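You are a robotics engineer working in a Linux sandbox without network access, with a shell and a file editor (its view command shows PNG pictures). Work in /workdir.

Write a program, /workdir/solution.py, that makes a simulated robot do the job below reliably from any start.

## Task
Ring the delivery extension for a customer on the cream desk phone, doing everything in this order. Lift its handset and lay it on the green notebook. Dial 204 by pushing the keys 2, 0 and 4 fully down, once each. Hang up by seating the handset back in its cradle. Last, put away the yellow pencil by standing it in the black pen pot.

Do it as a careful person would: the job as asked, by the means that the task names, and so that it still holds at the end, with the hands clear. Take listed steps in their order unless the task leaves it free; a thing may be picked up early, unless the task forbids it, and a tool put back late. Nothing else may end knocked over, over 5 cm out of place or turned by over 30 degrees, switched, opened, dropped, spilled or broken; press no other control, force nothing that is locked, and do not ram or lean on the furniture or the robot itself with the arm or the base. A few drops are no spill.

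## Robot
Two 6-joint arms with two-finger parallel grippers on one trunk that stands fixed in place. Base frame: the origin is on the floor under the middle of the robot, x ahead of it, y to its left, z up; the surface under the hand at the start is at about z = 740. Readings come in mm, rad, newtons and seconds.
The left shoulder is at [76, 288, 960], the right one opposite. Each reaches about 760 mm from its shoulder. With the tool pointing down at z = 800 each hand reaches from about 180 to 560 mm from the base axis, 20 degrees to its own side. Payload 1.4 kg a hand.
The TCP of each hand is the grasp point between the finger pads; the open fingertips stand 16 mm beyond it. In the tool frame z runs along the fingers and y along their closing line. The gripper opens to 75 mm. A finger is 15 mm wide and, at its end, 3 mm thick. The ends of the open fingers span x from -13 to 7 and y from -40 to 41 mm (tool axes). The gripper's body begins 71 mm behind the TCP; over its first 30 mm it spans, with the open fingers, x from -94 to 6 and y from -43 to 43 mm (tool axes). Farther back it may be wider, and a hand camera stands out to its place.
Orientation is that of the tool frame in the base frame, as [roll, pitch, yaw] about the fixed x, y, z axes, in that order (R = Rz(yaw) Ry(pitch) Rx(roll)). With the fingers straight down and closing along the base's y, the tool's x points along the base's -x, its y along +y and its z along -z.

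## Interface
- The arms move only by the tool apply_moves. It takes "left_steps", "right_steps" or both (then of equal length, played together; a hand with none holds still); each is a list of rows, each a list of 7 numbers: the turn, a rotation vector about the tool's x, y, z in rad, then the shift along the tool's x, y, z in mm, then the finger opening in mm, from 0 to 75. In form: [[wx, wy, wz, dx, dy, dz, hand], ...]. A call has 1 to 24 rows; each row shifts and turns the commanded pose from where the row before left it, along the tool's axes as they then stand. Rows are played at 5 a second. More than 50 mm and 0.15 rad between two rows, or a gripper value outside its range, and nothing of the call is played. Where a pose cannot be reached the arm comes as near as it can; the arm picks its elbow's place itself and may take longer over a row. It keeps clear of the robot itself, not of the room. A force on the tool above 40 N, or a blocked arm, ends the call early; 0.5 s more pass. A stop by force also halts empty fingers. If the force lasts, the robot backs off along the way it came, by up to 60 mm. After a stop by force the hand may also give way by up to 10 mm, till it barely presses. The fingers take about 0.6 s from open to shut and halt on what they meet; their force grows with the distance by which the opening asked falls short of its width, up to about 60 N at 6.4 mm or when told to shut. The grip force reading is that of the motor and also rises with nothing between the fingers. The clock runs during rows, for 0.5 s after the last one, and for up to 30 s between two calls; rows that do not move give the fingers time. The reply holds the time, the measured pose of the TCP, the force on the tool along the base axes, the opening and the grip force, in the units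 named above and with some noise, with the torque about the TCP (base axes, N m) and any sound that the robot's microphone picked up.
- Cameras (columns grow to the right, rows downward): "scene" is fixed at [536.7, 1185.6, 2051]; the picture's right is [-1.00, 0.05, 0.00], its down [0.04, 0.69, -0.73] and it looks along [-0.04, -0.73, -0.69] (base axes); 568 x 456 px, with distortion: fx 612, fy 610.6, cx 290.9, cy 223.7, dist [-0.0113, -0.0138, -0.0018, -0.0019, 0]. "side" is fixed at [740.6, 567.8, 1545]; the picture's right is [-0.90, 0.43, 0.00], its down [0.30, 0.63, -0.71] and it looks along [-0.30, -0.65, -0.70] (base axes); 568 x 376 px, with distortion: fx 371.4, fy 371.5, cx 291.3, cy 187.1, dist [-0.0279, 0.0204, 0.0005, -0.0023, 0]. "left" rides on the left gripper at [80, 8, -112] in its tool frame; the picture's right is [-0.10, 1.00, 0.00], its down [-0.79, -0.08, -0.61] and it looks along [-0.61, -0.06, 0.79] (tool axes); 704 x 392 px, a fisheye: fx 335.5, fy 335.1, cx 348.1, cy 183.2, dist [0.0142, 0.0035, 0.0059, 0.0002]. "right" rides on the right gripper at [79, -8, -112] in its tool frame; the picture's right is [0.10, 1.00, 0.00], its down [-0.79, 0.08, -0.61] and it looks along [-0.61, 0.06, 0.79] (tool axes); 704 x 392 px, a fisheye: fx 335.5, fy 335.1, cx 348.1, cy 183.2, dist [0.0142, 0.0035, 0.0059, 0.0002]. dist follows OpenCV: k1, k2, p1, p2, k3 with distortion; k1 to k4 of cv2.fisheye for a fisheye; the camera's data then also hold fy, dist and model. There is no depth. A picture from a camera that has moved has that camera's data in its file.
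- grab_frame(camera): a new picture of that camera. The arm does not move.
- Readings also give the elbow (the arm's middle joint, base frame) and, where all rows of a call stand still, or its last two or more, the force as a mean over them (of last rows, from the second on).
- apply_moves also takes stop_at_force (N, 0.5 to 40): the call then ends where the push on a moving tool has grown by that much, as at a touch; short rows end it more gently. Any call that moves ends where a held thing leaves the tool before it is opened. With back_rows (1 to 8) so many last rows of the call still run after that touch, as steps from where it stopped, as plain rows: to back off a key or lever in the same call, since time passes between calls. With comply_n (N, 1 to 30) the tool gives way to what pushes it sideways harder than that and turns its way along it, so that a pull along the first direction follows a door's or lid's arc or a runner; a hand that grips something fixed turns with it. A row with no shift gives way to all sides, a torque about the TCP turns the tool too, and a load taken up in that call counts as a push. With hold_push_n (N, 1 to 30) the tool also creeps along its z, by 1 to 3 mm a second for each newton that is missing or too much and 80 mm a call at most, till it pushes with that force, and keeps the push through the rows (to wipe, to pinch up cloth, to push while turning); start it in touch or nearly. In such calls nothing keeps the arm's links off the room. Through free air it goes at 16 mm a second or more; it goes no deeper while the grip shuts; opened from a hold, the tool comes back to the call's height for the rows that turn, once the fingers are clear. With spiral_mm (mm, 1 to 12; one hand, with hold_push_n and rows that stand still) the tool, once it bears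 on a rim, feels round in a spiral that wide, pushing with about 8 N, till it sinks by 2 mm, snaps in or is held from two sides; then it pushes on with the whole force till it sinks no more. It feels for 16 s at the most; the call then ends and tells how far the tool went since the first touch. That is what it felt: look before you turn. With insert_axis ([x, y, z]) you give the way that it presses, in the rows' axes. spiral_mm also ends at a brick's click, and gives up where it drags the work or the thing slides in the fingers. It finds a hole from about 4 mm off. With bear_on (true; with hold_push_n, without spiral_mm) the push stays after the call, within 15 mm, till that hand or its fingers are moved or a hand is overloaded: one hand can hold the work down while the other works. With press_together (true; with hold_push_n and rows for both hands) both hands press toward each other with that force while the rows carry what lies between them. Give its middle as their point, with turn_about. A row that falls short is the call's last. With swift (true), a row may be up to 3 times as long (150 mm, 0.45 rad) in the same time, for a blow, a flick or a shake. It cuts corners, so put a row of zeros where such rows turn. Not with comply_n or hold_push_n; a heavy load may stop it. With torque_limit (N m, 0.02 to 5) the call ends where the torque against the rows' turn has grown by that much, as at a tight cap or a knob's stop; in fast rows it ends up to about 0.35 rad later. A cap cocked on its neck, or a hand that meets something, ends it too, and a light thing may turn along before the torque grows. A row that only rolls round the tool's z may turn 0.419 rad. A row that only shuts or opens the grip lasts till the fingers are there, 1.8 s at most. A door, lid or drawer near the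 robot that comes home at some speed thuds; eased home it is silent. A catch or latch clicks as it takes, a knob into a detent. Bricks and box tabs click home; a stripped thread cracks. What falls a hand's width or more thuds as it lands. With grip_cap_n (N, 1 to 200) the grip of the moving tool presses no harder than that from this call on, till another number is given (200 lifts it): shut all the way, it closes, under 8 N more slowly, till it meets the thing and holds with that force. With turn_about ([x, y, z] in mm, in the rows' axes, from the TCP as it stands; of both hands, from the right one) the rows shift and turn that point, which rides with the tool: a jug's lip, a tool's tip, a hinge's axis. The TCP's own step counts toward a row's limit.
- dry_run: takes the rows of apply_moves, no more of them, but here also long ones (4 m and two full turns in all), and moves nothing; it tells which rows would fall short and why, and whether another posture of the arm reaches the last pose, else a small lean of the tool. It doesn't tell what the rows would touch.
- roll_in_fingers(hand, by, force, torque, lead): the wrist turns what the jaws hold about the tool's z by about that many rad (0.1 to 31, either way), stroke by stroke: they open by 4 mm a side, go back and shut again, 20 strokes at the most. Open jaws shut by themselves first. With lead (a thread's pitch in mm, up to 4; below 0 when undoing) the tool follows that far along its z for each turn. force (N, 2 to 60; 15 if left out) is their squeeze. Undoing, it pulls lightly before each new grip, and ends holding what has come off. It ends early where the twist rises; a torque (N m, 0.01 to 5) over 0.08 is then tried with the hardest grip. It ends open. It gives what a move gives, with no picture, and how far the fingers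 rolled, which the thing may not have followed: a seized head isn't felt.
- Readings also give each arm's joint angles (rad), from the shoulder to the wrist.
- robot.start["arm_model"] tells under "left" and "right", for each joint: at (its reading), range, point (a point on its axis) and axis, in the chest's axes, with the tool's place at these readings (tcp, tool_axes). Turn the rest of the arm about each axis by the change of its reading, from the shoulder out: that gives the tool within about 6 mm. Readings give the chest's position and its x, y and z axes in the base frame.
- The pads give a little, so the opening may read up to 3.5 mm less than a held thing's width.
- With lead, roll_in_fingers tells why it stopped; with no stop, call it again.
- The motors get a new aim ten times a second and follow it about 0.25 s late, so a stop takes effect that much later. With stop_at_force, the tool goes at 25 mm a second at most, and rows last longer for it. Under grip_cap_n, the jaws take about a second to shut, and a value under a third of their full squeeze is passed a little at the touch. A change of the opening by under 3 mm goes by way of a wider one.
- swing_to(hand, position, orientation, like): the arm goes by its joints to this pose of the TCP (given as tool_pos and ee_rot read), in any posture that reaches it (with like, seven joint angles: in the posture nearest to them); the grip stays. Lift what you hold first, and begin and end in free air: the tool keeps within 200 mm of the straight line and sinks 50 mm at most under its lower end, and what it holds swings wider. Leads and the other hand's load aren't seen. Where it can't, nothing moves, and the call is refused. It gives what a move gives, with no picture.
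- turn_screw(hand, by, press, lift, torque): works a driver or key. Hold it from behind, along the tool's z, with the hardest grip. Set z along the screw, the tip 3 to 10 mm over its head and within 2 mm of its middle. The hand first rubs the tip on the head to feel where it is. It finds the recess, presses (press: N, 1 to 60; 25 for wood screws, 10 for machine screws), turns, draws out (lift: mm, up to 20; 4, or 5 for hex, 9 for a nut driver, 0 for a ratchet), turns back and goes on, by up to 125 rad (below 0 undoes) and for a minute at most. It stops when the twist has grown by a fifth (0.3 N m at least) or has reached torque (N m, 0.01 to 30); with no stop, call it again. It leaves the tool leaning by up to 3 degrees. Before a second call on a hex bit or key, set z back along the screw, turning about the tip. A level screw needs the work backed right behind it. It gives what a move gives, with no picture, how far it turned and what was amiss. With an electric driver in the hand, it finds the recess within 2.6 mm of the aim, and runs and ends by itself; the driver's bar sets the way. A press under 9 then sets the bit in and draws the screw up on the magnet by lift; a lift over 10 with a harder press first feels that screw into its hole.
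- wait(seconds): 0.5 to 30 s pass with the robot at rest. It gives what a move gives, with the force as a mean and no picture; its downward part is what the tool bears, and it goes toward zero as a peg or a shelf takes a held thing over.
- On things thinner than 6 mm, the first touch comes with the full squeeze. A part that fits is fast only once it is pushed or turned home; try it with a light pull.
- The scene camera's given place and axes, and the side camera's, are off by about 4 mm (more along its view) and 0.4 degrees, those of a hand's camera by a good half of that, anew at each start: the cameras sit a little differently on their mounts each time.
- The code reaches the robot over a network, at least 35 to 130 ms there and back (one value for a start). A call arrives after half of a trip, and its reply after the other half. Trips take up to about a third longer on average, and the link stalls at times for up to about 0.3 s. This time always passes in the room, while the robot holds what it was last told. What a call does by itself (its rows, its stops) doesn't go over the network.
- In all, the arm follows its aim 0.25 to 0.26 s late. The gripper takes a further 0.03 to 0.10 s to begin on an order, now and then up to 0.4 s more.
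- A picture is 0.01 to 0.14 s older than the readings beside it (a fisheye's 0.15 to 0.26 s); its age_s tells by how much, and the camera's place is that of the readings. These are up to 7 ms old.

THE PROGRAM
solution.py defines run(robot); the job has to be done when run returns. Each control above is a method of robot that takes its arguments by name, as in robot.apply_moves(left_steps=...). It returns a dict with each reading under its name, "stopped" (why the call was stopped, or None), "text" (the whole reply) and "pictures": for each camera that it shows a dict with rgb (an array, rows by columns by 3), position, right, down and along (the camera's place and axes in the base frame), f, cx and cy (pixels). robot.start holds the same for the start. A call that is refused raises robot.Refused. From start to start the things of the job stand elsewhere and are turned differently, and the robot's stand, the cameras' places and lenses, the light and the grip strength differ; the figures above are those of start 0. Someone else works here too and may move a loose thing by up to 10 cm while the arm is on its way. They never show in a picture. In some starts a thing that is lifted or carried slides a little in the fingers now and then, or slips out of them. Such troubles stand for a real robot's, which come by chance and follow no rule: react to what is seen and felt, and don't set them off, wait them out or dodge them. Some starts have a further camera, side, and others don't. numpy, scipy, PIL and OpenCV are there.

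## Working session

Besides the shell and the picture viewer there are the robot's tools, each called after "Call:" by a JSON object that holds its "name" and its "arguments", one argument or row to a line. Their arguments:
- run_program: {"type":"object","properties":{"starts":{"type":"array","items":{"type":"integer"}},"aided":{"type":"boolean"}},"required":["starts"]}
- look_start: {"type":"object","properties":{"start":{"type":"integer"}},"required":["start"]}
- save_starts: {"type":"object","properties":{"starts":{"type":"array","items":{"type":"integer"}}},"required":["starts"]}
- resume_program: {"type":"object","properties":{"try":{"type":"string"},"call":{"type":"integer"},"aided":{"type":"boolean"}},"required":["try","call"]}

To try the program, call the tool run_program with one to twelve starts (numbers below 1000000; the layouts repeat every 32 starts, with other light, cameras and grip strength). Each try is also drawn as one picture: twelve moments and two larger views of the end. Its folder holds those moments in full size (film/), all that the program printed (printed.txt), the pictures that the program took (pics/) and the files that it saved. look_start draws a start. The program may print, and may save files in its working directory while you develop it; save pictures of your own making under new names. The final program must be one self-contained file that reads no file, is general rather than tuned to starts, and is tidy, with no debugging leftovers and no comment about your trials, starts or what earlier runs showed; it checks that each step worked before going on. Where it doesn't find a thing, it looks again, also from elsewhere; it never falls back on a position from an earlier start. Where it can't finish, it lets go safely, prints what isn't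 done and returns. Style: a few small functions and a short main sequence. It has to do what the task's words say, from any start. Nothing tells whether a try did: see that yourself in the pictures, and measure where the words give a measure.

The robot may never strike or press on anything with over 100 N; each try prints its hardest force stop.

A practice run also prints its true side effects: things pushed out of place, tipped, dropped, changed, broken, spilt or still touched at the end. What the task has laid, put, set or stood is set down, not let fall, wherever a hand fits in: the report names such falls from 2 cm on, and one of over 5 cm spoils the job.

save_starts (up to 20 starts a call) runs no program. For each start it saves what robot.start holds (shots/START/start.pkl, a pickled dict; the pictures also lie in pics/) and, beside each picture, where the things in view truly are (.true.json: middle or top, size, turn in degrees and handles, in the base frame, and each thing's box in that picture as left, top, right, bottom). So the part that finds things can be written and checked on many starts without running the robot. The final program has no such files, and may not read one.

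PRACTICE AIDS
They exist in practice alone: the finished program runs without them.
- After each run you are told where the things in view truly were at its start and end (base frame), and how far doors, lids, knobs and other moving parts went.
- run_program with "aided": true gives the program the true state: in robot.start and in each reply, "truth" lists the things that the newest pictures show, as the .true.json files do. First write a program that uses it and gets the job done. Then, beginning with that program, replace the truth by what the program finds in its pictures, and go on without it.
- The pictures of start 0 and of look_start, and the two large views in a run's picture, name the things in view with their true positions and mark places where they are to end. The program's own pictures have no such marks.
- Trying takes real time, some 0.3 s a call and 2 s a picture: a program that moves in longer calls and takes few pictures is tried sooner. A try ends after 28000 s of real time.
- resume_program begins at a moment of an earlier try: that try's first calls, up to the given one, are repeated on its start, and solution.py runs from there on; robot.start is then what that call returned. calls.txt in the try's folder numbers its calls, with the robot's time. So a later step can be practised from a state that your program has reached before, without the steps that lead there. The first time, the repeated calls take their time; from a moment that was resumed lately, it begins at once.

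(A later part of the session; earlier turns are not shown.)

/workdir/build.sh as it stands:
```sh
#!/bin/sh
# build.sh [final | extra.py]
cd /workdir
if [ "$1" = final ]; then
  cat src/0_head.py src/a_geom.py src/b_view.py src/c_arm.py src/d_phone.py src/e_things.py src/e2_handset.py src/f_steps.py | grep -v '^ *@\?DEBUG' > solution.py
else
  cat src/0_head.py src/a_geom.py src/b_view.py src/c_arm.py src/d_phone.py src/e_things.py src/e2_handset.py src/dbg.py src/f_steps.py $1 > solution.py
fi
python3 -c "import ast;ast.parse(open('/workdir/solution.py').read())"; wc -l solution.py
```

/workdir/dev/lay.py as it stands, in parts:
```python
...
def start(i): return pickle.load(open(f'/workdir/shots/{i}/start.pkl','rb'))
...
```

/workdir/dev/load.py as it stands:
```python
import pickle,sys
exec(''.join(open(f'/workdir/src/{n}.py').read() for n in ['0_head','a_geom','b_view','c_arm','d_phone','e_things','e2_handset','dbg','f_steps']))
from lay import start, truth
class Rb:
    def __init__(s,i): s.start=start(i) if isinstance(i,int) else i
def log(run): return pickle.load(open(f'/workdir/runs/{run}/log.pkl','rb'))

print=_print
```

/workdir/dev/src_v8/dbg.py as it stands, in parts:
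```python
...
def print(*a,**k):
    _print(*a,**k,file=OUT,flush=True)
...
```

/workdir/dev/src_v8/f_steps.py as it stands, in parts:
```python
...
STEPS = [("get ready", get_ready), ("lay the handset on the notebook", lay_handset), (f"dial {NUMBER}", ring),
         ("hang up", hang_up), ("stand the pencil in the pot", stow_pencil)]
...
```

View /workdir/dev/g.png

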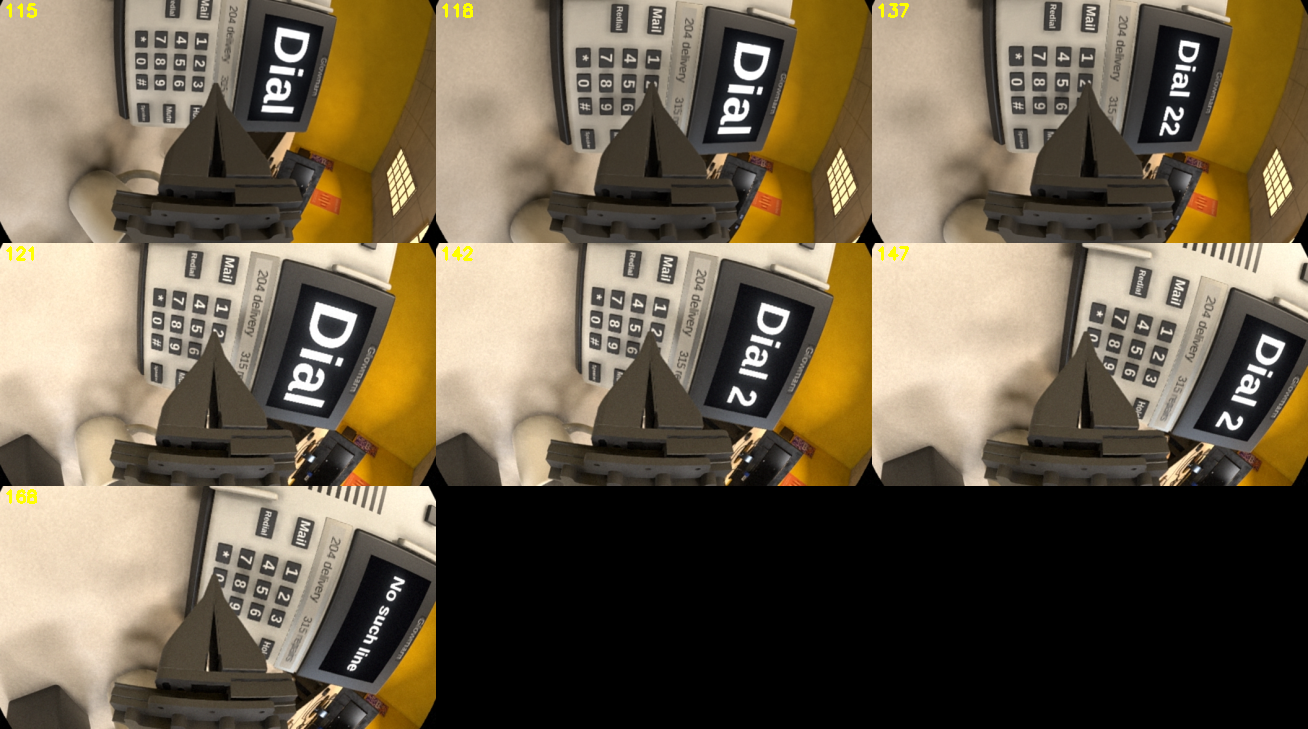

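```bash
cd /workdir && for f in dev/ex14.py dev/ex17.py dev/kp.py dev/kq.py; do echo "## $f"; cat $f; done; for d in runs/02[5-9]* runs/03[0-8]*; do echo $d $(ls $d | tr '\n' ' ') $(wc -l < $d/calls.txt); done
```

```text
## dev/ex14.py

# experiment: push keys over and over; the other hand clears the display with the hook switch
def ramp(arm, goal, rows, lead):
    q0=arm.solve(arm.pose(),arm.joints())[0]; q1=arm.solve(goal,q0)[0]
    aims=np.linspace(q0+arm.lead,q1+lead,rows+1)
    arm.play(arm.rows_through(aims)); arm.pressing=True
    arm.lead=aims[-1]-arm.solve(arm.pose(),q1)[0]
def stroke(arm, pointer, top, first, more, need):
    arm.move(arm.phone @ shift(0, 0, 13) @ pointer)
    arm.move(arm.phone @ shift(0, 0, top) @ pointer)
    lead, clicked = arm.lead, False
    DEBUG("  top", (inv(arm.phone) @ arm.pose() - pointer)[:3, 3])
    for k in range(8):
        depth=first[0]+k*more[0]
        ramp(arm, arm.phone @ shift(0, 0, -depth) @ pointer, first[1] if k==0 else more[1], lead)
        off=(inv(arm.phone) @ arm.pose() - pointer)[:3, 3]; lag=depth+off[2]
        clicked |= "click" in arm.readings["text"]
        DEBUG("  stroke", clicked, lag, off)
        if lag>(need if clicked else 11): break
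    DEBUG(" push", int(clicked), lag, off)
    arm.withdraw(shift(arm.phone[:3, :3] @ [0, 12, 25]) @ arm.pose())
    arm.move(arm.phone @ shift(0, 15, 35) @ pointer)
def slow(arm,p): stroke(arm,p,7,(0,24),(2.5,10),3.5)
def fast(arm,p): stroke(arm,p,6,(8,1),(2,1),4)
PLAN=[slow]*12+[fast]*9
def stress(job):
    other=job.arm; other.park()
    arm, pointers = choose(job.arms[::-1], keypad_options)
    arm.grip(0); other.grip(0)
    hook=next(T for T in (shift(-103,119.5,0) @ hand_pose([0,0,0],90,pitch) @ shift(0,0,-16) for pitch in (90,80,70,60,50,40,30)) if other.reaches(other.phone@shift(0,0,-8)@T, other.phone@shift(0,0,40)@T))
    away=arm.phone @ shift(110, 30, 130) @ pointers[0]
    for c,press in enumerate(PLAN):
        arm.move(arm.phone @ shift(0, 30, 100) @ pointers[0])
        if c==0: close_in(arm, [shift(0, 10, 55) @ pointers[0]])
        order=[[0,1,2],[1,2,0],[2,0,1]][c%3]
        seen=[]
        for k in order:
            pointer = pointers[k]
            seen.append(int(digits_shown(read_display(arm, close_in(arm, [shift(0, 0, 20) @ pointer])))))
            if len(seen)<3 and seen[-1]<2: press(arm, pointer)
            else: break
        if c==0: home=arm.phone
        DEBUG('CYCLE', c, press.__name__, order, seen, 'OK' if seen==[0,1,2] else 'BAD', gap(home,arm.phone)[0])
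        del VIEWS[:-1]
        if gap(home,arm.phone)[0]>14 or c==len(PLAN)-1: return
        arm.move(arm.phone @ shift(0, 30, 100) @ pointers[-1])
        arm.move(away)
        other.move(other.phone@shift(0,0,100)@hook)
        if c%4==0: close_in(other,[shift(0,0,45)@hook])
        other.move(other.phone@shift(0,-2,25)@hook)
        for lag in other.creep(other.phone@shift(0,-2,7)@hook, -other.phone[:3,2], 24, 1.7):
            if lag>6 or 'click' in other.readings['text']: break
        DEBUG('hook',lag,(inv(other.phone) @ other.pose() - hook)[:3, 3])
        other.withdraw(other.phone@shift(0,0,30)@hook)
        other.move(other.phone@shift(-120,-60,140)@hook)
STEPS[2:]=[('dial',stress)]
## dev/ex17.py

# experiment: tap keys over and over; the other hand clears the display with the hook switch
def creep(self, start, way, reach, step=1.5):
    self.move(start)
    lead = self.lead
    for depth in np.arange(step, reach, step):
        if self.move(shift(way * depth) @ start, lead=lead):
            return
        yield depth - way @ (self.pose() - start)[:3, 3]
def withdraw(self, goal):
    way = self.solve(goal, self.joints())[0] - self.solve(self.pose(), self.joints())[0]
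    self.move(goal, lead=np.sign(way) * (abs(way) > 0.004) * SLACK * [1, 2.2, 1.5, 1, 1, 1])
CYCLES=15
def stress(job):
    other=job.arm; other.park()
    arm, pointers = choose(job.arms[::-1], keypad_options)
    if arm is other: DEBUG('SAME ARM'); return
    arm.grip(0); other.grip(0)
    hook=next(T for T in (shift(-103,119.5,0) @ hand_pose([0,0,0],90,pitch) @ shift(0,0,-16) for pitch in (90,80,70,60,50,40,30)) if other.reaches(other.phone@shift(0,0,-8)@T, other.phone@shift(0,0,40)@T))
    away=arm.phone @ shift(110, 30, 130) @ pointers[0]; tiles=[]
    for c in range(CYCLES):
        arm.move(arm.phone @ shift(0, 30, 100) @ pointers[0])
        if c==0: close_in(arm, [shift(0, 10, 55) @ pointers[0]])
        order=[[0,1,2],[1,2,0],[2,0,1]][c%3]
        seen=[]
        for k in order:
            pointer = pointers[k]
            shown=read_display(arm, close_in(arm, [shift(0, 0, 20) @ pointer]))
            seen.append(int(digits_shown(shown)))
            if len(seen)<3 and seen[-1]<2: press_key(arm, pointer, 4.5)
            else: break
        tiles.append(np.nan_to_num(shown)[::-1]**2); cv2.imwrite('tiles.png',np.hstack(tiles).clip(0,255))
        if c==0: home=arm.phone
        DEBUG('CYCLE', c, order, seen, 'OK' if seen==[0,1,2] else 'BAD', gap(home,arm.phone)[0])
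        del VIEWS[:-1]
        if gap(home,arm.phone)[0]>14 or c==CYCLES-1: return
        arm.move(arm.phone @ shift(0, 30, 100) @ pointers[-1])
        arm.move(away)
        other.move(other.phone@shift(0,0,100)@hook)
        if c%5==0: close_in(other,[shift(0,0,45)@hook])
        other.move(other.phone@shift(0,-2,25)@hook)
        for lag in creep(other, other.phone@shift(0,-2,7)@hook, -other.phone[:3,2], 24, 1.7):
            if lag>6 or 'click' in other.readings['text']: break
        withdraw(other, other.phone@shift(0,0,30)@hook)
        other.move(other.phone@shift(-120,-60,140)@hook)
STEPS[2:]=[('dial',stress)]
## dev/kp.py
exec(open('load.py').read())
run=sys.argv[1]; L=log(run)
np.set_printoptions(precision=2,suppress=True,linewidth=200)
for rng in sys.argv[2:]:
    a,b=map(int,rng.split('-'))
    v=([v for v in L['views'] if v['n']<=a] or [dict(phone=phone_pose(0,0,0),side='right')])[-1]; P=v['phone']; side=v['side']
    ref=None
    for i in range(a-1,b):
        n,k,o=L['log'][i]
        if n!='apply_moves': continue
        p=np.array(o[f'{side}_tool_pos']); R=Rotation.from_euler('xyz',o[f'{side}_ee_rot']).as_matrix(); tip=p+R@[-3,0,16]
        if ref is None: ref=tip
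        r=np.array(k[f'{side}_steps'])
        print(i+1,round(o['time'],1),len(r),'cmd',P[:3,:3].T@R@r[:,3:6].sum(0),'tip',P[:3,:3].T@(tip-ref),'q',np.array(o[f'{side}_joint angles'])[JOINTS]*1000,'F',P[:3,:3].T@o[f'{side}_wrist_force'],[x for x in o['text'].split('\n') if 'heard' in x])
    print()
## dev/kq.py
import sys,pickle,numpy as np
np.set_printoptions(precision=1,suppress=True,linewidth=200)
run,a,b=sys.argv[1],int(sys.argv[2]),int(sys.argv[3])
L=pickle.load(open(f'/workdir/runs/{run}/log.pkl','rb'))['log']
n=np.array([-np.sin(np.radians(50)),0,np.cos(np.radians(50))]); u=np.array([np.cos(np.radians(50)),0,np.sin(np.radians(50))])
p0=None
for i in range(a-1,b):
    name,k,o=L[i]
    if name!='apply_moves': continue
    s='left' if 'left_steps' in k else 'right'
    p=np.array(o[s+'_tool_pos']); q=np.array(o[s+'_joint angles'])[[0,1,3,4,5,6]]; f=np.array(o[s+'_wrist_force'])
    if p0 is None: p0,q0=p,q
    print(i+1,s,len(k[s+'_steps']),'n %.2f u %.2f y %.2f'%((p-p0)@n,(p-p0)@u,(p-p0)[1]),'F %.1f %.1f'%(f@n,f@u),(q-q0)*1000,'click' in o['text'])
runs/025_start242 calls.txt film film.png pics printed.txt solution.py 140
runs/026_start242 calls.txt debug.txt film film.png log.pkl pics printed.txt solution.py 238
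runs/027_start232 calls.txt debug.txt film film.png log.pkl pics printed.txt solution.py 411
runs/027_start234 calls.txt debug.txt film film.png log.pkl pics printed.txt solution.py 428
runs/027_start242 calls.txt debug.txt film film.png log.pkl pics printed.txt solution.py 441
runs/028_start242 calls.txt debug.txt film film.png log.pkl pics printed.txt solution.py 248
runs/029_start234 calls.txt debug.txt film film.png log.pkl pics printed.txt solution.py 1851
runs/029_start242 calls.txt debug.txt film film.png log.pkl pics printed.txt solution.py 1767
runs/030_start242 calls.txt film film.png pics printed.txt solution.py 112
runs/031_start242 calls.txt film film.png pics printed.txt solution.py 210
runs/032_start242 calls.txt debug.txt film film.png log.pkl pics printed.txt solution.py 380
runs/033_start242 calls.txt debug.txt film film.png printed.txt solution.py 163
runs/034_start242 calls.txt debug.txt film film.png log.pkl pics printed.txt solution.py 520
runs/035_start242 calls.txt debug.txt film film.png log.pkl pics printed.txt solution.py 638
runs/036_start229 calls.txt debug.txt film film.png log.pkl pics printed.txt solution.py 402
runs/036_start242 calls.txt debug.txt film film.png log.pkl pics printed.txt solution.py 251
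runs/036_start7 calls.txt debug.txt film film.png log.pkl pics printed.txt solution.py 287
runs/037_start242 calls.txt debug.txt film film.png log.pkl pics printed.txt solution.py 798
runs/038_start229 calls.txt debug.txt film film.png log.pkl pics printed.txt solution.py tiles.png 700
runs/038_start236 calls.txt debug.txt film film.png log.pkl pics printed.txt solution.py tiles.png 431
runs/038_start242 calls.txt debug.txt film film.png log.pkl pics printed.txt solution.py tiles.png 787
```

```bash
cd /workdir && cat > dev/ex18.py <<'E'

STEPS[2:]=[('dial',dial)]
E
./build.sh dev/ex18.py; for r in 026_start242 029_start234 029_start242 032_start242 034_start242 035_start242 037_start242 038_start229 038_start236 038_start242; do echo $r $(grep -c "CYCLE.*OK" runs/$r/debug.txt) $(grep -c "CYCLE.*BAD" runs/$r/debug.txt) $(grep "CYCLE.*BAD" runs/$r/debug.txt | cut -c1-70| tr '\n' ' '); done; grep -h "heard" runs/026_start242/debug.txt | cut -c1-200 | head -20
```

```text
1276 solution.py
026_start242 0 0
029_start234 11 34 [495] CYCLE 10 right [1, 2, 0] [0, 1, 1] BAD [533] CYCLE 11 right [2, 0, 1] [0, 0, 1] BAD [570] CYCLE 12 right [0, 1, 2] [0, 1, 4] BAD [602] CYCLE 13 right [1, 2, 0] [0, 1, 1] BAD [640] CYCLE 14 right [2, 0, 1] [0, 0, 1] BAD [685] CYCLE 15 right [0, 1, 2] [0, 2, 4] BAD [723] CYCLE 16 right [1, 2, 0] [0, 1, 1] BAD [760] CYCLE 17 right [2, 0, 1] [0, 0, 0] BAD [843] CYCLE 19 right [1, 2, 0] [2, 4, 4] BAD [884] CYCLE 20 right [2, 0, 1] [4, 4, 4] BAD [924] CYCLE 21 right [0, 1, 2] [4, 4, 4] BAD [961] CYCLE 22 right [1, 2, 0] [4, 4, 4] BAD [998] CYCLE 23 right [2, 0, 1] [4, 4, 4] BAD [1039] CYCLE 24 right [0, 1, 2] [4, 4, 4] BAD [1082] CYCLE 25 right [1, 2, 0] [4, 4, 4] BAD [1122] CYCLE 26 right [2, 0, 1] [4, 4, 4] BAD [1162] CYCLE 27 right [0, 1, 2] [4, 4,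 4] BAD [1199] CYCLE 28 right [1, 2, 0] [4, 4, 4] BAD [1242] CYCLE 29 right [2, 0, 1] [4, 4, 4] BAD [1277] CYCLE 30 right [0, 1, 2] [4, 4, 4] BAD [1318] CYCLE 31 right [1, 2, 0] [4, 4, 4] BAD [1358] CYCLE 32 right [2, 0, 1] [4, 4, 4] BAD [1396] CYCLE 33 right [0, 1, 2] [4, 4, 4] BAD [1434] CYCLE 34 right [1, 2, 0] [4, 4, 4] BAD [1474] CYCLE 35 right [2, 0, 1] [4, 4, 4] BAD [1516] CYCLE 36 right [0, 1, 2] [4, 4, 4] BAD [1555] CYCLE 37 right [1, 2, 0] [4, 4, 4] BAD [1597] CYCLE 38 right [2, 0, 1] [4, 4, 4] BAD [1639] CYCLE 39 right [0, 1, 2] [4, 4, 4] BAD [1677] CYCLE 40 right [1, 2, 0] [4, 4, 4] BAD [1720] CYCLE 41 right [2, 0, 1] [4, 4, 4] BAD [1755] CYCLE 42 right [0, 1, 2] [4, 4, 4] BAD [1793] CYCLE 43 right [1, 2, 0] [4, 4, 4] BAD [1836] CYCLE 44 right [2, 0, 1] [4, 4, 4] BAD
029_start242 9 36 [117] CYCLE 0 right [0, 1, 2] [0, 1, 4] BAD [226] CYCLE 3 right [0, 1, 2] [0, 2, 4] BAD [450] CYCLE 9 right [0, 1, 2] [0, 1, 1] BAD [487] CYCLE 10 right [1, 2, 0] [1, 2, 3] BAD [525] CYCLE 11 right [2, 0, 1] [0, 0, 0] BAD [566] CYCLE 12 right [0, 1, 2] [0, 1, 1] BAD [603] CYCLE 13 right [1, 2, 0] [1, 2, 2] BAD [641] CYCLE 14 right [2, 0, 1] [0, 2, 4] BAD [681] CYCLE 15 right [0, 1, 2] [4, 4, 4] BAD [721] CYCLE 16 right [1, 2, 0] [4, 4, 4] BAD [764] CYCLE 17 right [2, 0, 1] [0, 0, 1] BAD [837] CYCLE 19 right [1, 2, 0] [2, 4, 4] BAD [874] CYCLE 20 right [2, 0, 1] [4, 4, 4] BAD [944] CYCLE 22 right [1, 2, 0] [2, 4, 4] BAD [982] CYCLE 23 right [2, 0, 1] [4, 4, 4] BAD [1017] CYCLE 24 right [0, 1, 2] [4, 4, 4] BAD [1053] CYCLE 25 right [1, 2, 0] [4, 4, 4] BAD [1089] CYCLE 26 right [2, 0, 1] [4, 4, 4] BAD [1124] CYCLE 27 right [0, 1, 2] [4, 4, 4] BAD [1165] CYCLE 28 right [1, 2, 0] [4, 4, 4] BAD [1198] CYCLE 29 right [2, 0, 1] [4, 4, 4] BAD [1242] CYCLE 30 right [0, 1, 2] [4, 4, 4] BAD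 [1280] CYCLE 31 right [1, 2, 0] [4, 4, 4] BAD [1316] CYCLE 32 right [2, 0, 1] [0, 0, 0] BAD [1354] CYCLE 33 right [0, 1, 2] [0, 4, 4] BAD [1389] CYCLE 34 right [1, 2, 0] [4, 4, 4] BAD [1424] CYCLE 35 right [2, 0, 1] [4, 4, 4] BAD [1458] CYCLE 36 right [0, 1, 2] [4, 4, 4] BAD [1494] CYCLE 37 right [1, 2, 0] [4, 4, 4] BAD [1534] CYCLE 38 right [2, 0, 1] [4, 4, 4] BAD [1572] CYCLE 39 right [0, 1, 2] [4, 4, 4] BAD [1610] CYCLE 40 right [1, 2, 0] [0, 2, 2] BAD [1644] CYCLE 41 right [2, 0, 1] [2, 2, 4] BAD [1681] CYCLE 42 right [0, 1, 2] [4, 4, 4] BAD [1715] CYCLE 43 right [1, 2, 0] [4, 4, 4] BAD [1752] CYCLE 44 right [2, 0, 1] [4, 4, 4] BAD
032_start242 4 3 [212] CYCLE 2 right [2, 0, 1] [0, 1, 4] BAD [254] CYCLE 3 right [0, 1, 2] [0, 4, 4] BAD [338] CYCLE 5 right [2, 0, 1] [0, 2, 2] BAD
034_start242 3 7 [255] CYCLE 3 right [0, 1, 2] [0, 1, 4] BAD [295] CYCLE 4 right [1, 2, 0] [0, 2, 4] BAD [337] CYCLE 5 right [2, 0, 1] [0, 2, 4] BAD [377] CYCLE 6 right [0, 1, 2] [0, 2, 4] BAD [429] CYCLE 7 right [1, 2, 0] [0, 2, 4] BAD [471] CYCLE 8 right [2, 0, 1] [0, 2, 4] BAD [516] CYCLE 9 right [0, 1, 2] [0, 2, 4] BAD
035_start242 11 2 [528] CYCLE 10 slow [1, 2, 0] [0, 2] BAD 5.19 [604] CYCLE 12 fast [0, 1, 2] [0, 1, 4] BAD 11.06
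037_start242 19 1 [277] CYCLE 4 tap3 [1, 2, 0] [0, 1, 4] BAD 4.7
038_start229 14 1 [501] CYCLE 9 [0, 1, 2] [0, 1, 4] BAD 1.62
038_start236 2 7 [211] CYCLE 2 [2, 0, 1] [2] BAD 10.41 [237] CYCLE 3 [0, 1, 2] [2] BAD 11.1 [262] CYCLE 4 [1, 2, 0] [2] BAD 11.86 [287] CYCLE 5 [2, 0, 1] [2] BAD 12.45 [339] CYCLE 6 [0, 1, 2] [0, 0, 0] BAD 13.68 [376] CYCLE 7 [1, 2, 0] [0, 0, 0] BAD 13.53 [427] CYCLE 8 [2, 0, 1] [0, 0, 2] BAD 14.26
038_start242 14 1 [367] CYCLE 5 [2, 0, 1] [0, 1, 4] BAD 2.37
[110]   ! 127.3 None ['heard: click']
[129]   ! 143.6 None ['heard: click']
[148]   ! 158.9 None ['heard: click']
[169]   ! 176.5 None ['heard: click']
[186]   ! 190.8 None ['heard: click']
[205]   ! 206.3 None ['heard: click']
[222]   ! 220.0 None ['heard: click']
```

Call:
{"name": "run_program", "arguments": {
  "starts": [270,272]
}}

```text
start 270: the program ran to its end; ended at 188 s after 171 calls; force stops 0; side effects: none; picture: runs/044_start270/film.png
truly, at the start (base frame, mm): coaching phone handset middle [731.0, 89.0, 856.0], turned -90.0 degrees; notebook middle [440.0, 145.0, 746.0], turned -30.0 degrees; coaching phone two key middle [726.0, -14.0, 823.0], slid to 0.0 (shut 0.0, open 2.0); coaching phone zero key middle [691.0, -14.0, 780.0], slid to 0.0 (shut 0.0, open 2.0); coaching phone four key middle [715.0, 7.0, 809.0], slid to 0.0 (shut 0.0, open 2.0); coaching phone cradle top [746.0, 89.0, 844.0], turned -90.0 degrees; pencil middle [400.0, -91.0, 743.0], turned 180.0 degrees; pen pot middle [489.0, -277.0, 787.0], turned 4.0 degrees; ballpoint middle [475.0, -256.0, 805.0], turned 94.0 degrees; ballpoint middle [478.0, -300.0, 805.0], turned 94.0 degrees; coaching phone redial key middle [708.0, 38.0, 801.0], slid to 0.0 (shut 0.0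, open 2.0); coaching phone mail key middle [726.0, 38.0, 823.0], slid to 0.0 (shut 0.0, open 2.0); return form middle [795.0, 350.0, 744.0], its own corners [[656.0, 458.0, 744.0], [656.0, 242.0, 745.0], [935.0, 242.0, 744.0], [935.0, 458.0, 744.0]], 100% lying open; coaching phone star key middle [691.0, 7.0, 780.0], slid to 0.0 (shut 0.0, open 2.0); coaching phone seven key middle [703.0, 7.0, 795.0], slid to 0.0 (shut 0.0, open 2.0); letter tray middle [795.0, 350.0, 772.0], turned -90.0 degrees
truly, at the end (base frame, mm): coaching phone handset middle [440.0, 145.0, 776.0], turned -45.0 degrees; notebook middle [440.0, 145.0, 746.0], turned -30.0 degrees; coaching phone two key middle [726.0, -14.0, 823.0], slid to 0.0 (shut 0.0, open 2.0); coaching phone zero key middle [691.0, -14.0, 780.0], slid to 0.0 (shut 0.0, open 2.0); coaching phone four key middle [715.0, 7.0, 809.0], slid to 0.0 (shut 0.0, open 2.0); coaching phone cradle top [746.0, 89.0, 844.0], turned -90.0 degrees; pencil middle [400.0, -91.0, 743.0], turned 180.0 degrees; pen pot middle [489.0, -277.0, 787.0], turned 4.0 degrees; ballpoint middle [478.0, -300.0, 805.0], turned 94.0 degrees; ballpoint middle [475.0, -256.0, 805.0], turned 94.0 degrees
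truly, parts that move: coaching phone two key slides from 0 (shut) to 2 (open) mm: 0 at the start, 0 to 1.5 on the way, 0 at the end; coaching phone zero key slides from 0 (shut) to 2 (open) mm: 0 at the start, 0 to 1.5 on the way, 0 at the end; coaching phone four key slides from 0 (shut) to 2 (open) mm: 0 at the start, 0 to 1.5 on the way, 0 at the end; coaching phone redial key slides from 0 (shut) to 2 (open) mm: 0 at the start, 0 to 0 on the way, 0 at the end; coaching phone mail key slides from 0 (shut) to 2 (open) mm: 0 at the start, 0 to 0 on the way, 0 at the end; coaching phone star key slides from 0 (shut) to 2 (open) mm: 0 at the start, 0 to 0 on the way, 0 at the end; coaching phone seven key slides from 0 (shut) to 2 (open) mm: 0 at the start, 0 to 0 on the way, 0 at the end; coaching phone eight key slides from 0 (shut) to 2 (open) mm: 0 at the start, 0 to 0 on the way, 0 at the end

start 272: the program ran to its end; ended at 190 s after 180 calls; force stops 0; side effects: none; picture: runs/044_start272/film.png
truly, at the start (base frame, mm): coaching phone handset middle [681.0, 39.0, 856.0], turned -90.0 degrees; notebook middle [420.0, 137.0, 746.0], turned -120.0 degrees; coaching phone two key middle [676.0, -64.0, 823.0], slid to 0.0 (shut 0.0, open 2.0); coaching phone zero key middle [641.0, -64.0, 780.0], slid to 0.0 (shut 0.0, open 2.0); coaching phone four key middle [665.0, -43.0, 809.0], slid to 0.0 (shut 0.0, open 2.0); coaching phone cradle top [696.0, 39.0, 844.0], turned -90.0 degrees; pencil middle [350.0, -141.0, 743.0], turned 180.0 degrees; pen pot middle [455.0, -236.0, 787.0], turned 105.0 degrees; ballpoint middle [437.0, -254.0, 805.0], turned -165.0 degrees; ballpoint middle [479.0, -242.0, 805.0], turned -165.0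 degrees; mug middle [590.0, -220.0, 787.0], turned 20.0 degrees; sponge middle [560.0, -360.0, 756.0]; coaching phone speaker key middle [641.0, -119.0, 780.0], slid to 0.0 (shut 0.0, open 2.0); coaching phone mute key middle [658.0, -119.0, 801.0], slid to 0.0 (shut 0.0, open 2.0); coaching phone hash key middle [641.0, -85.0, 780.0], slid to 0.0 (shut 0.0, open 2.0); coaching phone hold key middle [676.0, -119.0, 823.0], slid to 0.0 (shut 0.0, open 2.0)
truly, at the end (base frame, mm): coaching phone handset middle [416.0, 136.0, 772.0], turned -104.0 degrees; notebook middle [420.0, 137.0, 746.0], turned -120.0 degrees; coaching phone two key middle [676.0, -64.0, 823.0], slid to 0.0 (shut 0.0, open 2.0); coaching phone zero key middle [641.0, -64.0, 780.0], slid to 0.0 (shut 0.0, open 2.0); coaching phone four key middle [665.0, -43.0, 809.0], slid to 0.0 (shut 0.0, open 2.0); coaching phone cradle top [696.0, 39.0, 844.0], turned -90.0 degrees; pencil middle [350.0, -141.0, 743.0], turned 180.0 degrees; pen pot middle [455.0, -236.0, 787.0], turned 105.0 degrees; ballpoint middle [437.0, -254.0, 805.0], turned -165.0 degrees; ballpoint middle [479.0, -242.0, 805.0], turned -165.0 degrees; sponge middle [560.0, -360.0, 756.0]; mug middle [590.0, -220.0, 787.0], turned 20.0 degrees
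truly, parts that move: coaching phone two key slides from 0 (shut) to 2 (open) mm: 0 at the start, 0 to 1.5 on the way, 0 at the end; coaching phone zero key slides from 0 (shut) to 2 (open) mm: 0 at the start, 0 to 1.5 on the way, 0 at the end; coaching phone four key slides from 0 (shut) to 2 (open) mm: 0 at the start, 0 to 1.5 on the way, 0 at the end; coaching phone speaker key slides from 0 (shut) to 2 (open) mm: 0 at the start, 0 to 0 on the way, 0 at the end; coaching phone mute key slides from 0 (shut) to 2 (open) mm: 0 at the start, 0 to 0 on the way, 0 at the end; coaching phone hash key slides from 0 (shut) to 2 (open) mm: 0 at the start, 0 to 0 on the way, 0 at the end; coaching phone hold key slides from 0 (shut) to 2 (open) mm: 0 at the start, 0 to 0 on the way, 0 at the end; coaching phone redial key slides from 0 (shut) to 2 (open) mm: 0 at the start, 0 to 0 on the way, 0 at the end
```

```bash
cd /workdir && cat > solution.py <<'E'
import cv2
def run(robot):
    print([x for x in robot.start['text'].split('\n') if x.startswith(('time','heard','right_tool','right_wrist','right_joint'))])
    p=robot.grab_frame(camera='right')['pictures']['right']
    cv2.imwrite('a.png',p['rgb'][:,:,::-1])
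E
python3 dev/kp.py 044_start270 101-116 | cut -c1-190; grep -E "push|heard" runs/044_start27?/debug.txt | cut -c1-120
```

```text
runs/044_start270/debug.txt:[109]   ! 130.3 None ['heard: click']
runs/044_start270/debug.txt:[112]  push 4 4.15 [-0.8  2.4 -0.6]
runs/044_start270/debug.txt:[133]   ! 151.2 None ['heard: click']
runs/044_start270/debug.txt:[136]  push 4 3.6 [-1.   0.8 -1.1]
runs/044_start270/debug.txt:[157]   ! 171.8 None ['heard: click']
runs/044_start270/debug.txt:[160]  push 4 3.82 [-0.9  1.4 -0.9]
runs/044_start272/debug.txt:[117]   ! 133.5 None ['heard: click']
runs/044_start272/debug.txt:[120]  push 4 3.68 [ 1.3  0.3 -1. ]
runs/044_start272/debug.txt:[141]   ! 153.7 None ['heard: click']
runs/044_start272/debug.txt:[144]  push 4 4.34 [-0.8  2.1 -1.7]
runs/044_start272/debug.txt:[164]   ! 172.5 None ['heard: click']
runs/044_start272/debug.txt:[167]  push 4 5.94 [-0.9  0.  -1.4]Traceback (most recent call last):
  File "/workdir/dev/kp.py", line 1, in <module>
    exec(open('load.py').read())
         ~~~~^^^^^^^^^^^
FileNotFoundError: [Errno 2] No such file or directory: 'load.py'
```

Call:
{"name": "resume_program", "arguments": {
  "try": "043_start270",
  "call": 111
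}}

```text
start 270: the program ran to its end; ended at 130 s after 1 calls; force stops 0; side effects: coach two is still touched; picture: runs/045_start270/film.png
truly, at the start (base frame, mm): coaching phone handset middle [731.0, 89.0, 856.0], turned -90.0 degrees; notebook middle [440.0, 145.0, 746.0], turned -30.0 degrees; coaching phone two key middle [726.0, -14.0, 823.0], slid to 0.0 (shut 0.0, open 2.0); coaching phone zero key middle [691.0, -14.0, 780.0], slid to 0.0 (shut 0.0, open 2.0); coaching phone four key middle [715.0, 7.0, 809.0], slid to 0.0 (shut 0.0, open 2.0); coaching phone cradle top [746.0, 89.0, 844.0], turned -90.0 degrees; pencil middle [400.0, -91.0, 743.0], turned 180.0 degrees; pen pot middle [489.0, -277.0, 787.0], turned 4.0 degrees; ballpoint middle [475.0, -256.0, 805.0], turned 94.0 degrees; ballpoint middle [478.0, -300.0, 805.0], turned 94.0 degrees; coaching phone redial key middle [708.0, 38.0, 801.0], slid to 0.0 (shut 0.0, open 2.0); coaching phone mail key middle [726.0, 38.0, 823.0], slid to 0.0 (shut 0.0, open 2.0); return form middle [795.0, 350.0, 744.0], its own corners [[656.0, 458.0, 744.0], [656.0, 242.0, 745.0], [935.0, 242.0, 744.0], [935.0, 458.0, 744.0]], 100% lying open; coaching phone star key middle [691.0, 7.0, 780.0], slid to 0.0 (shut 0.0, open 2.0); coaching phone seven key middle [703.0, 7.0, 795.0], slid to 0.0 (shut 0.0, open 2.0); letter tray middle [795.0, 350.0, 772.0], turned -90.0 degrees
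truly, at the end (base frame, mm): coaching phone handset middle [436.0, 144.0, 776.0], turned -46.0 degrees; notebook middle [440.0, 145.0, 746.0], turned -30.0 degrees; coaching phone two key middle [728.0, -14.0, 822.0], slid to 1.5 (shut 0.0, open 2.0); coaching phone zero key middle [691.0, -14.0, 780.0], slid to 0.0 (shut 0.0, open 2.0); coaching phone four key middle [715.0, 7.0, 809.0], slid to 0.0 (shut 0.0, open 2.0); coaching phone cradle top [746.0, 89.0, 844.0], turned -90.0 degrees; pencil middle [400.0, -91.0, 743.0], turned 180.0 degrees; pen pot middle [489.0, -277.0, 787.0], turned 4.0 degrees; coaching phone five key middle [715.0, -14.0, 809.0], slid to 0.0 (shut 0.0, open 2.0); coaching phone one key middle [726.0, 7.0, 823.0], slid to 0.0 (shut 0.0, open 2.0); coaching phone three key middle [726.0, -35.0, 823.0], slid to 0.0 (shut 0.0, open 2.0); coaching phone six key middle [715.0, -35.0, 809.0], slid to 0.0 (shut 0.0, open 2.0); coaching phone eight key middle [703.0, -14.0, 795.0], slid to 0.0 (shut 0.0, open 2.0); coaching phone seven key middle [703.0, 7.0, 795.0], slid to 0.0 (shut 0.0, open 2.0); coaching phone nine key middle [703.0, -35.0, 795.0], slid to 0.0 (shut 0.0, open 2.0); coaching phone mail key middle [726.0, 38.0, 823.0], slid to 0.0 (shut 0.0, open 2.0)
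truly, parts that move: coaching phone two key slides from 0 (shut) to 2 (open) mm: 0 at the start, 0 to 1.5 on the way, 1.5 at the end; coaching phone zero key slides from 0 (shut) to 2 (open) mm: 0 at the start, 0 to 0 on the way, 0 at the end; coaching phone four key slides from 0 (shut) to 2 (open) mm: 0 at the start, 0 to 0 on the way, 0 at the end; coaching phone redial key slides from 0 (shut) to 2 (open) mm: 0 at the start, 0 to 0 on the way, 0 at the end; coaching phone mail key slides from 0 (shut) to 2 (open) mm: 0 at the start, 0 to 0 on the way, 0 at the end; coaching phone star key slides from 0 (shut) to 2 (open) mm: 0 at the start, 0 to 0 on the way, 0 at the end; coaching phone seven key slides from 0 (shut) to 2 (open) mm: 0 at the start, 0 to 0 on the way, 0 at the end; coaching phone eight key slides from 0 (shut) to 2 (open) mm: 0 at the start, 0 to 0 on the way, 0 at the end
['time: 129.4', 'right_tool_pos: [718.5, -16.1, 838.1]', 'right_wrist_force: [-11.8, -3.5, 2.3]', 'right_joint angles: [0.372, 1.237, 0.0, 0.899, 0.033, 1.676, 1.854]']
```

Call:
{"name": "resume_program", "arguments": {
  "try": "043_start272",
  "call": 139
}}

```text
start 272: the program ran to its end; ended at 150 s after 1 calls; force stops 0; side effects: none; picture: runs/046_start272/film.png
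truly, at the start (base frame, mm): coaching phone handset middle [681.0, 39.0, 856.0], turned -90.0 degrees; notebook middle [420.0, 137.0, 746.0], turned -120.0 degrees; coaching phone two key middle [676.0, -64.0, 823.0], slid to 0.0 (shut 0.0, open 2.0); coaching phone zero key middle [641.0, -64.0, 780.0], slid to 0.0 (shut 0.0, open 2.0); coaching phone four key middle [665.0, -43.0, 809.0], slid to 0.0 (shut 0.0, open 2.0); coaching phone cradle top [696.0, 39.0, 844.0], turned -90.0 degrees; pencil middle [350.0, -141.0, 743.0], turned 180.0 degrees; pen pot middle [455.0, -236.0, 787.0], turned 105.0 degrees; ballpoint middle [437.0, -254.0, 805.0], turned -165.0 degrees; ballpoint middle [479.0, -242.0, 805.0], turned -165.0 degrees; mug middle [590.0, -220.0, 787.0], turned 20.0 degrees; sponge middle [560.0, -360.0, 756.0]; coaching phone speaker key middle [641.0, -119.0, 780.0], slid to 0.0 (shut 0.0, open 2.0); coaching phone mute key middle [658.0, -119.0, 801.0], slid to 0.0 (shut 0.0, open 2.0); coaching phone hash key middle [641.0, -85.0, 780.0], slid to 0.0 (shut 0.0, open 2.0); coaching phone hold key middle [676.0, -119.0, 823.0], slid to 0.0 (shut 0.0, open 2.0)
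truly, at the end (base frame, mm): coaching phone handset middle [414.0, 135.0, 772.0], turned -103.0 degrees; notebook middle [420.0, 137.0, 746.0], turned -120.0 degrees; coaching phone two key middle [676.0, -64.0, 823.0], slid to 0.0 (shut 0.0, open 2.0); coaching phone zero key middle [641.0, -64.0, 780.0], slid to 0.0 (shut 0.0, open 2.0); coaching phone four key middle [665.0, -43.0, 809.0], slid to 0.0 (shut 0.0, open 2.0); coaching phone cradle top [696.0, 39.0, 844.0], turned -90.0 degrees; pencil middle [350.0, -141.0, 743.0], turned 180.0 degrees; pen pot middle [455.0, -236.0, 787.0], turned 105.0 degrees; coaching phone eight key middle [653.0, -64.0, 795.0], slid to 0.0 (shut 0.0, open 2.0); coaching phone five key middle [665.0, -64.0, 809.0], slid to 0.0 (shut 0.0, open 2.0); coaching phone nine key middle [653.0, -85.0, 795.0], slid to 0.0 (shut 0.0, open 2.0); coaching phone seven key middle [653.0, -43.0, 795.0], slid to 0.0 (shut 0.0, open 2.0); coaching phone hash key middle [641.0, -85.0, 780.0], slid to 0.0 (shut 0.0, open 2.0); coaching phone star key middle [641.0, -43.0, 780.0], slid to 0.0 (shut 0.0, open 2.0); coaching phone six key middle [665.0, -85.0, 809.0], slid to 0.0 (shut 0.0, open 2.0); coaching phone three key middle [676.0, -85.0, 823.0], slid to 0.0 (shut 0.0, open 2.0)
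truly, parts that move: coaching phone two key slides from 0 (shut) to 2 (open) mm: 0 at the start, 0 to 1.3 on the way, 0 at the end; coaching phone zero key slides from 0 (shut) to 2 (open) mm: 0 at the start, 0 to 1.4 on the way, 0 at the end; coaching phone four key slides from 0 (shut) to 2 (open) mm: 0 at the start, 0 to 0 on the way, 0 at the end; coaching phone speaker key slides from 0 (shut) to 2 (open) mm: 0 at the start, 0 to 0 on the way, 0 at the end; coaching phone mute key slides from 0 (shut) to 2 (open) mm: 0 at the start, 0 to 0 on the way, 0 at the end; coaching phone hash key slides from 0 (shut) to 2 (open) mm: 0 at the start, 0 to 0 on the way, 0 at the end; coaching phone hold key slides from 0 (shut) to 2 (open) mm: 0 at the start, 0 to 0 on the way, 0 at the end; coaching phone redial key slides from 0 (shut) to 2 (open) mm: 0 at the start, 0 to 0 on the way, 0 at the end
['time: 150.1', 'right_tool_pos: [621.6, -56.0, 833.6]', 'right_wrist_force: [7.7, 2.1, -2.4]', 'right_joint angles: [0.333, 0.918, 0.0, 1.299, 0.295, 1.545, 1.796]']
```

```bash
cd /workdir && python3 -c "
import cv2,numpy as np
cv2.imwrite('dev/g.png',np.vstack([cv2.imread('runs/045_start270/a.png'),cv2.imread('runs/046_start272/a.png')]))"; cd dev; python3 kp.py 044_start272 128-146 | cut -c1-190;  python3 kp.py 044_start270 102-114 | cut -c1-190; cat ../runs/046_start272/calls.txt | tail -4
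```

```text
128 143.0 2 cmd [-1.46 12.82  6.03] tip [0. 0. 0.] q [ 346.  915. 1375.  220. 1562. 1812.] F [ 0.37  0.39 -1.25] []
129 144.0 2 cmd [0.35 6.13 2.49] tip [-0.1   2.77  1.39] q [ 342.  911. 1370.  225. 1557. 1810.] F [-0.51 -2.22 -2.49] []
130 144.9 2 cmd [-0.54  1.67  1.15] tip [-0.65  6.57  3.52] q [ 344.  904. 1370.  225. 1559. 1810.] F [-0.45 -0.22 -2.39] []
133 147.2 2 cmd [  4.09  -8.2  -11.8 ] tip [-0.13 14.72  2.41] q [ 337.  909. 1346.  230. 1550. 1799.] F [ 1.47 -2.23  5.78] []
134 148.3 2 cmd [  1.77  -7.9  -11.99] tip [  2.28   2.4  -12.33] q [ 333.  962. 1311.  236. 1555. 1799.] F [ 4.35 -6.58 10.51] []
135 149.1 1 cmd [-1.    4.26  1.69] tip [  1.69   7.77 -11.67] q [ 333.  963. 1293.  250. 1555. 1799.] F [ 0.45 -1.56  5.6 ] []
136 149.9 1 cmd [ 0.01  0.01 -1.3 ] tip [  1.69   7.91 -11.68] q [ 333.  963. 1292.  250. 1555. 1799.] F [ 1.96 -3.5   4.18] []
137 150.7 1 cmd [ 0.02 -0.01 -1.29] tip [  0.97   7.05 -13.16] q [ 333.  969. 1288.  250. 1557. 1799.] F [ 1.98 -3.83  5.2 ] []
138 151.4 1 cmd [ 0.01  0.   -1.3 ] tip [  1.26   7.89 -13.66] q [ 332.  970. 1283.  250. 1555. 1799.] F [ 1.68 -3.54  5.32] []
139 152.2 1 cmd [ 0.02 -0.   -1.29] tip [  0.83   8.46 -14.64] q [ 332.  976. 1276.  250. 1555. 1799.] F [ 2.18 -2.92  5.82] []
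140 153.0 1 cmd [ 0.01  0.   -1.29] tip [  0.17   9.06 -16.1 ] q [ 332.  983. 1265.  253. 1555. 1799.] F [ 2.39 -3.35  5.72] []
141 153.7 1 cmd [ 0.01  0.01 -1.29] tip [  0.35   9.02 -16.53] q [ 332.  984. 1264.  253. 1553. 1798.] F [ 2.59 -3.7   5.81] ['heard: click']
142 154.5 1 cmd [ 0.01  0.01 -1.31] tip [  0.45   8.75 -16.85] q [ 330.  984. 1264.  253. 1553. 1798.] F [ 2.29 -3.2   5.85] []
143 155.3 1 cmd [ 0.01 -0.01 -1.3 ] tip [  0.43   8.77 -17.84] q [ 330.  991. 1253.  260. 1553. 1798.] F [ 2.84 -2.56  8.97] []
144 156.1 1 cmd [ 0.02 -0.02 -1.29] tip [  0.42   8.72 -18.18] q [ 330.  995. 1241.  274. 1552. 1798.] F [ 2.22 -3.81  7.04] []
145 156.8 1 cmd [-2.8  19.19 35.48] tip [ 2.33 13.65  4.19] q [ 337.  916. 1302.  309. 1557. 1803.] F [-2.27  1.12 -6.94] []
146 157.8 2 cmd [-0.07 -2.38  8.74] tip [ 4.01 10.99 13.53] q [ 339.  871. 1375.  274. 1557. 1806.] F [-2.65  3.37 -8.69] []

102 124.5 2 cmd [ 1.33 -0.52 -7.54] tip [0. 0. 0.] q [ 382. 1171. 1018.  -33. 1688. 1871.] F [ 4.61 -6.48 11.79] []
103 125.5 2 cmd [ 1.   -1.4  -6.48] tip [ 2.12 -1.4  -7.03] q [ 375. 1201.  974.  -14. 1676. 1866.] F [ 3.38 -4.11  6.63] []
104 126.3 1 cmd [-0.49 -0.81  0.76] tip [ 2.01 -2.51 -6.87] q [ 377. 1201.  976.   -9. 1679. 1864.] F [ 1.05 -0.55  2.38] []
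105 127.1 1 cmd [-0.01  0.   -1.3 ] tip [ 1.7  -1.7  -6.94] q [ 375. 1203.  969.   -3. 1679. 1864.] F [ 2.87 -2.74  7.01] []
106 128.0 1 cmd [-0.01  0.01 -1.29] tip [ 1.85 -0.97 -8.2 ] q [ 375. 1210.  958.   -2. 1679. 1864.] F [ 4.03 -5.14  8.48] []
107 128.7 1 cmd [-0.01  0.01 -1.3 ] tip [ 1.52 -0.19 -8.98] q [ 375. 1215.  944.    3. 1677. 1862.] F [ 4.25 -5.82  8.82] []
108 129.5 1 cmd [-0.01  0.01 -1.3 ] tip [  1.1    0.02 -10.12] q [ 375. 1223.  934.    7. 1679. 1862.] F [ 2.78 -3.89  6.83] []
109 130.3 1 cmd [-0.01  0.01 -1.3 ] tip [  1.09  -0.08 -11.33] q [ 375. 1230.  920.   16. 1679. 1862.] F [ 4.13 -5.08  8.41] ['heard: click']
110 131.1 1 cmd [-0.01  0.01 -1.31] tip [  0.8   -0.1  -11.96] q [ 375. 1234.  909.   23. 1679. 1862.] F [ 4.75 -4.73  9.86] []
111 131.9 1 cmd [-0.02  0.02 -1.32] tip [  0.87   0.07 -12.34] q [ 374. 1236.  904.   28. 1677. 1861.] F [ 3.34 -4.74  9.24] []
112 132.7 1 cmd [-0.01  0.   -1.31] tip [  0.87   0.03 -12.56] q [ 374. 1239.  894.   42. 1676. 1861.] F [ 4.38 -4.41 11.96] []
113 133.5 1 cmd [-2.06 27.45 37.23] tip [2.29 7.36 8.54] q [ 377. 1145.  995.   44. 1676. 1868.] F [ -4.41   6.54 -11.87] []
114 134.5 2 cmd [ 0.94 -4.27  6.86] tip [ 3.21  6.25 16.66] q [ 380. 1101. 1070.    7. 1677. 1868.] F [ -4.57   5.23 -10.61] []

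137 148.5 s apply_moves
138 149.3 s apply_moves
139 150.1 s apply_moves
140 150.1 s grab_frame
```

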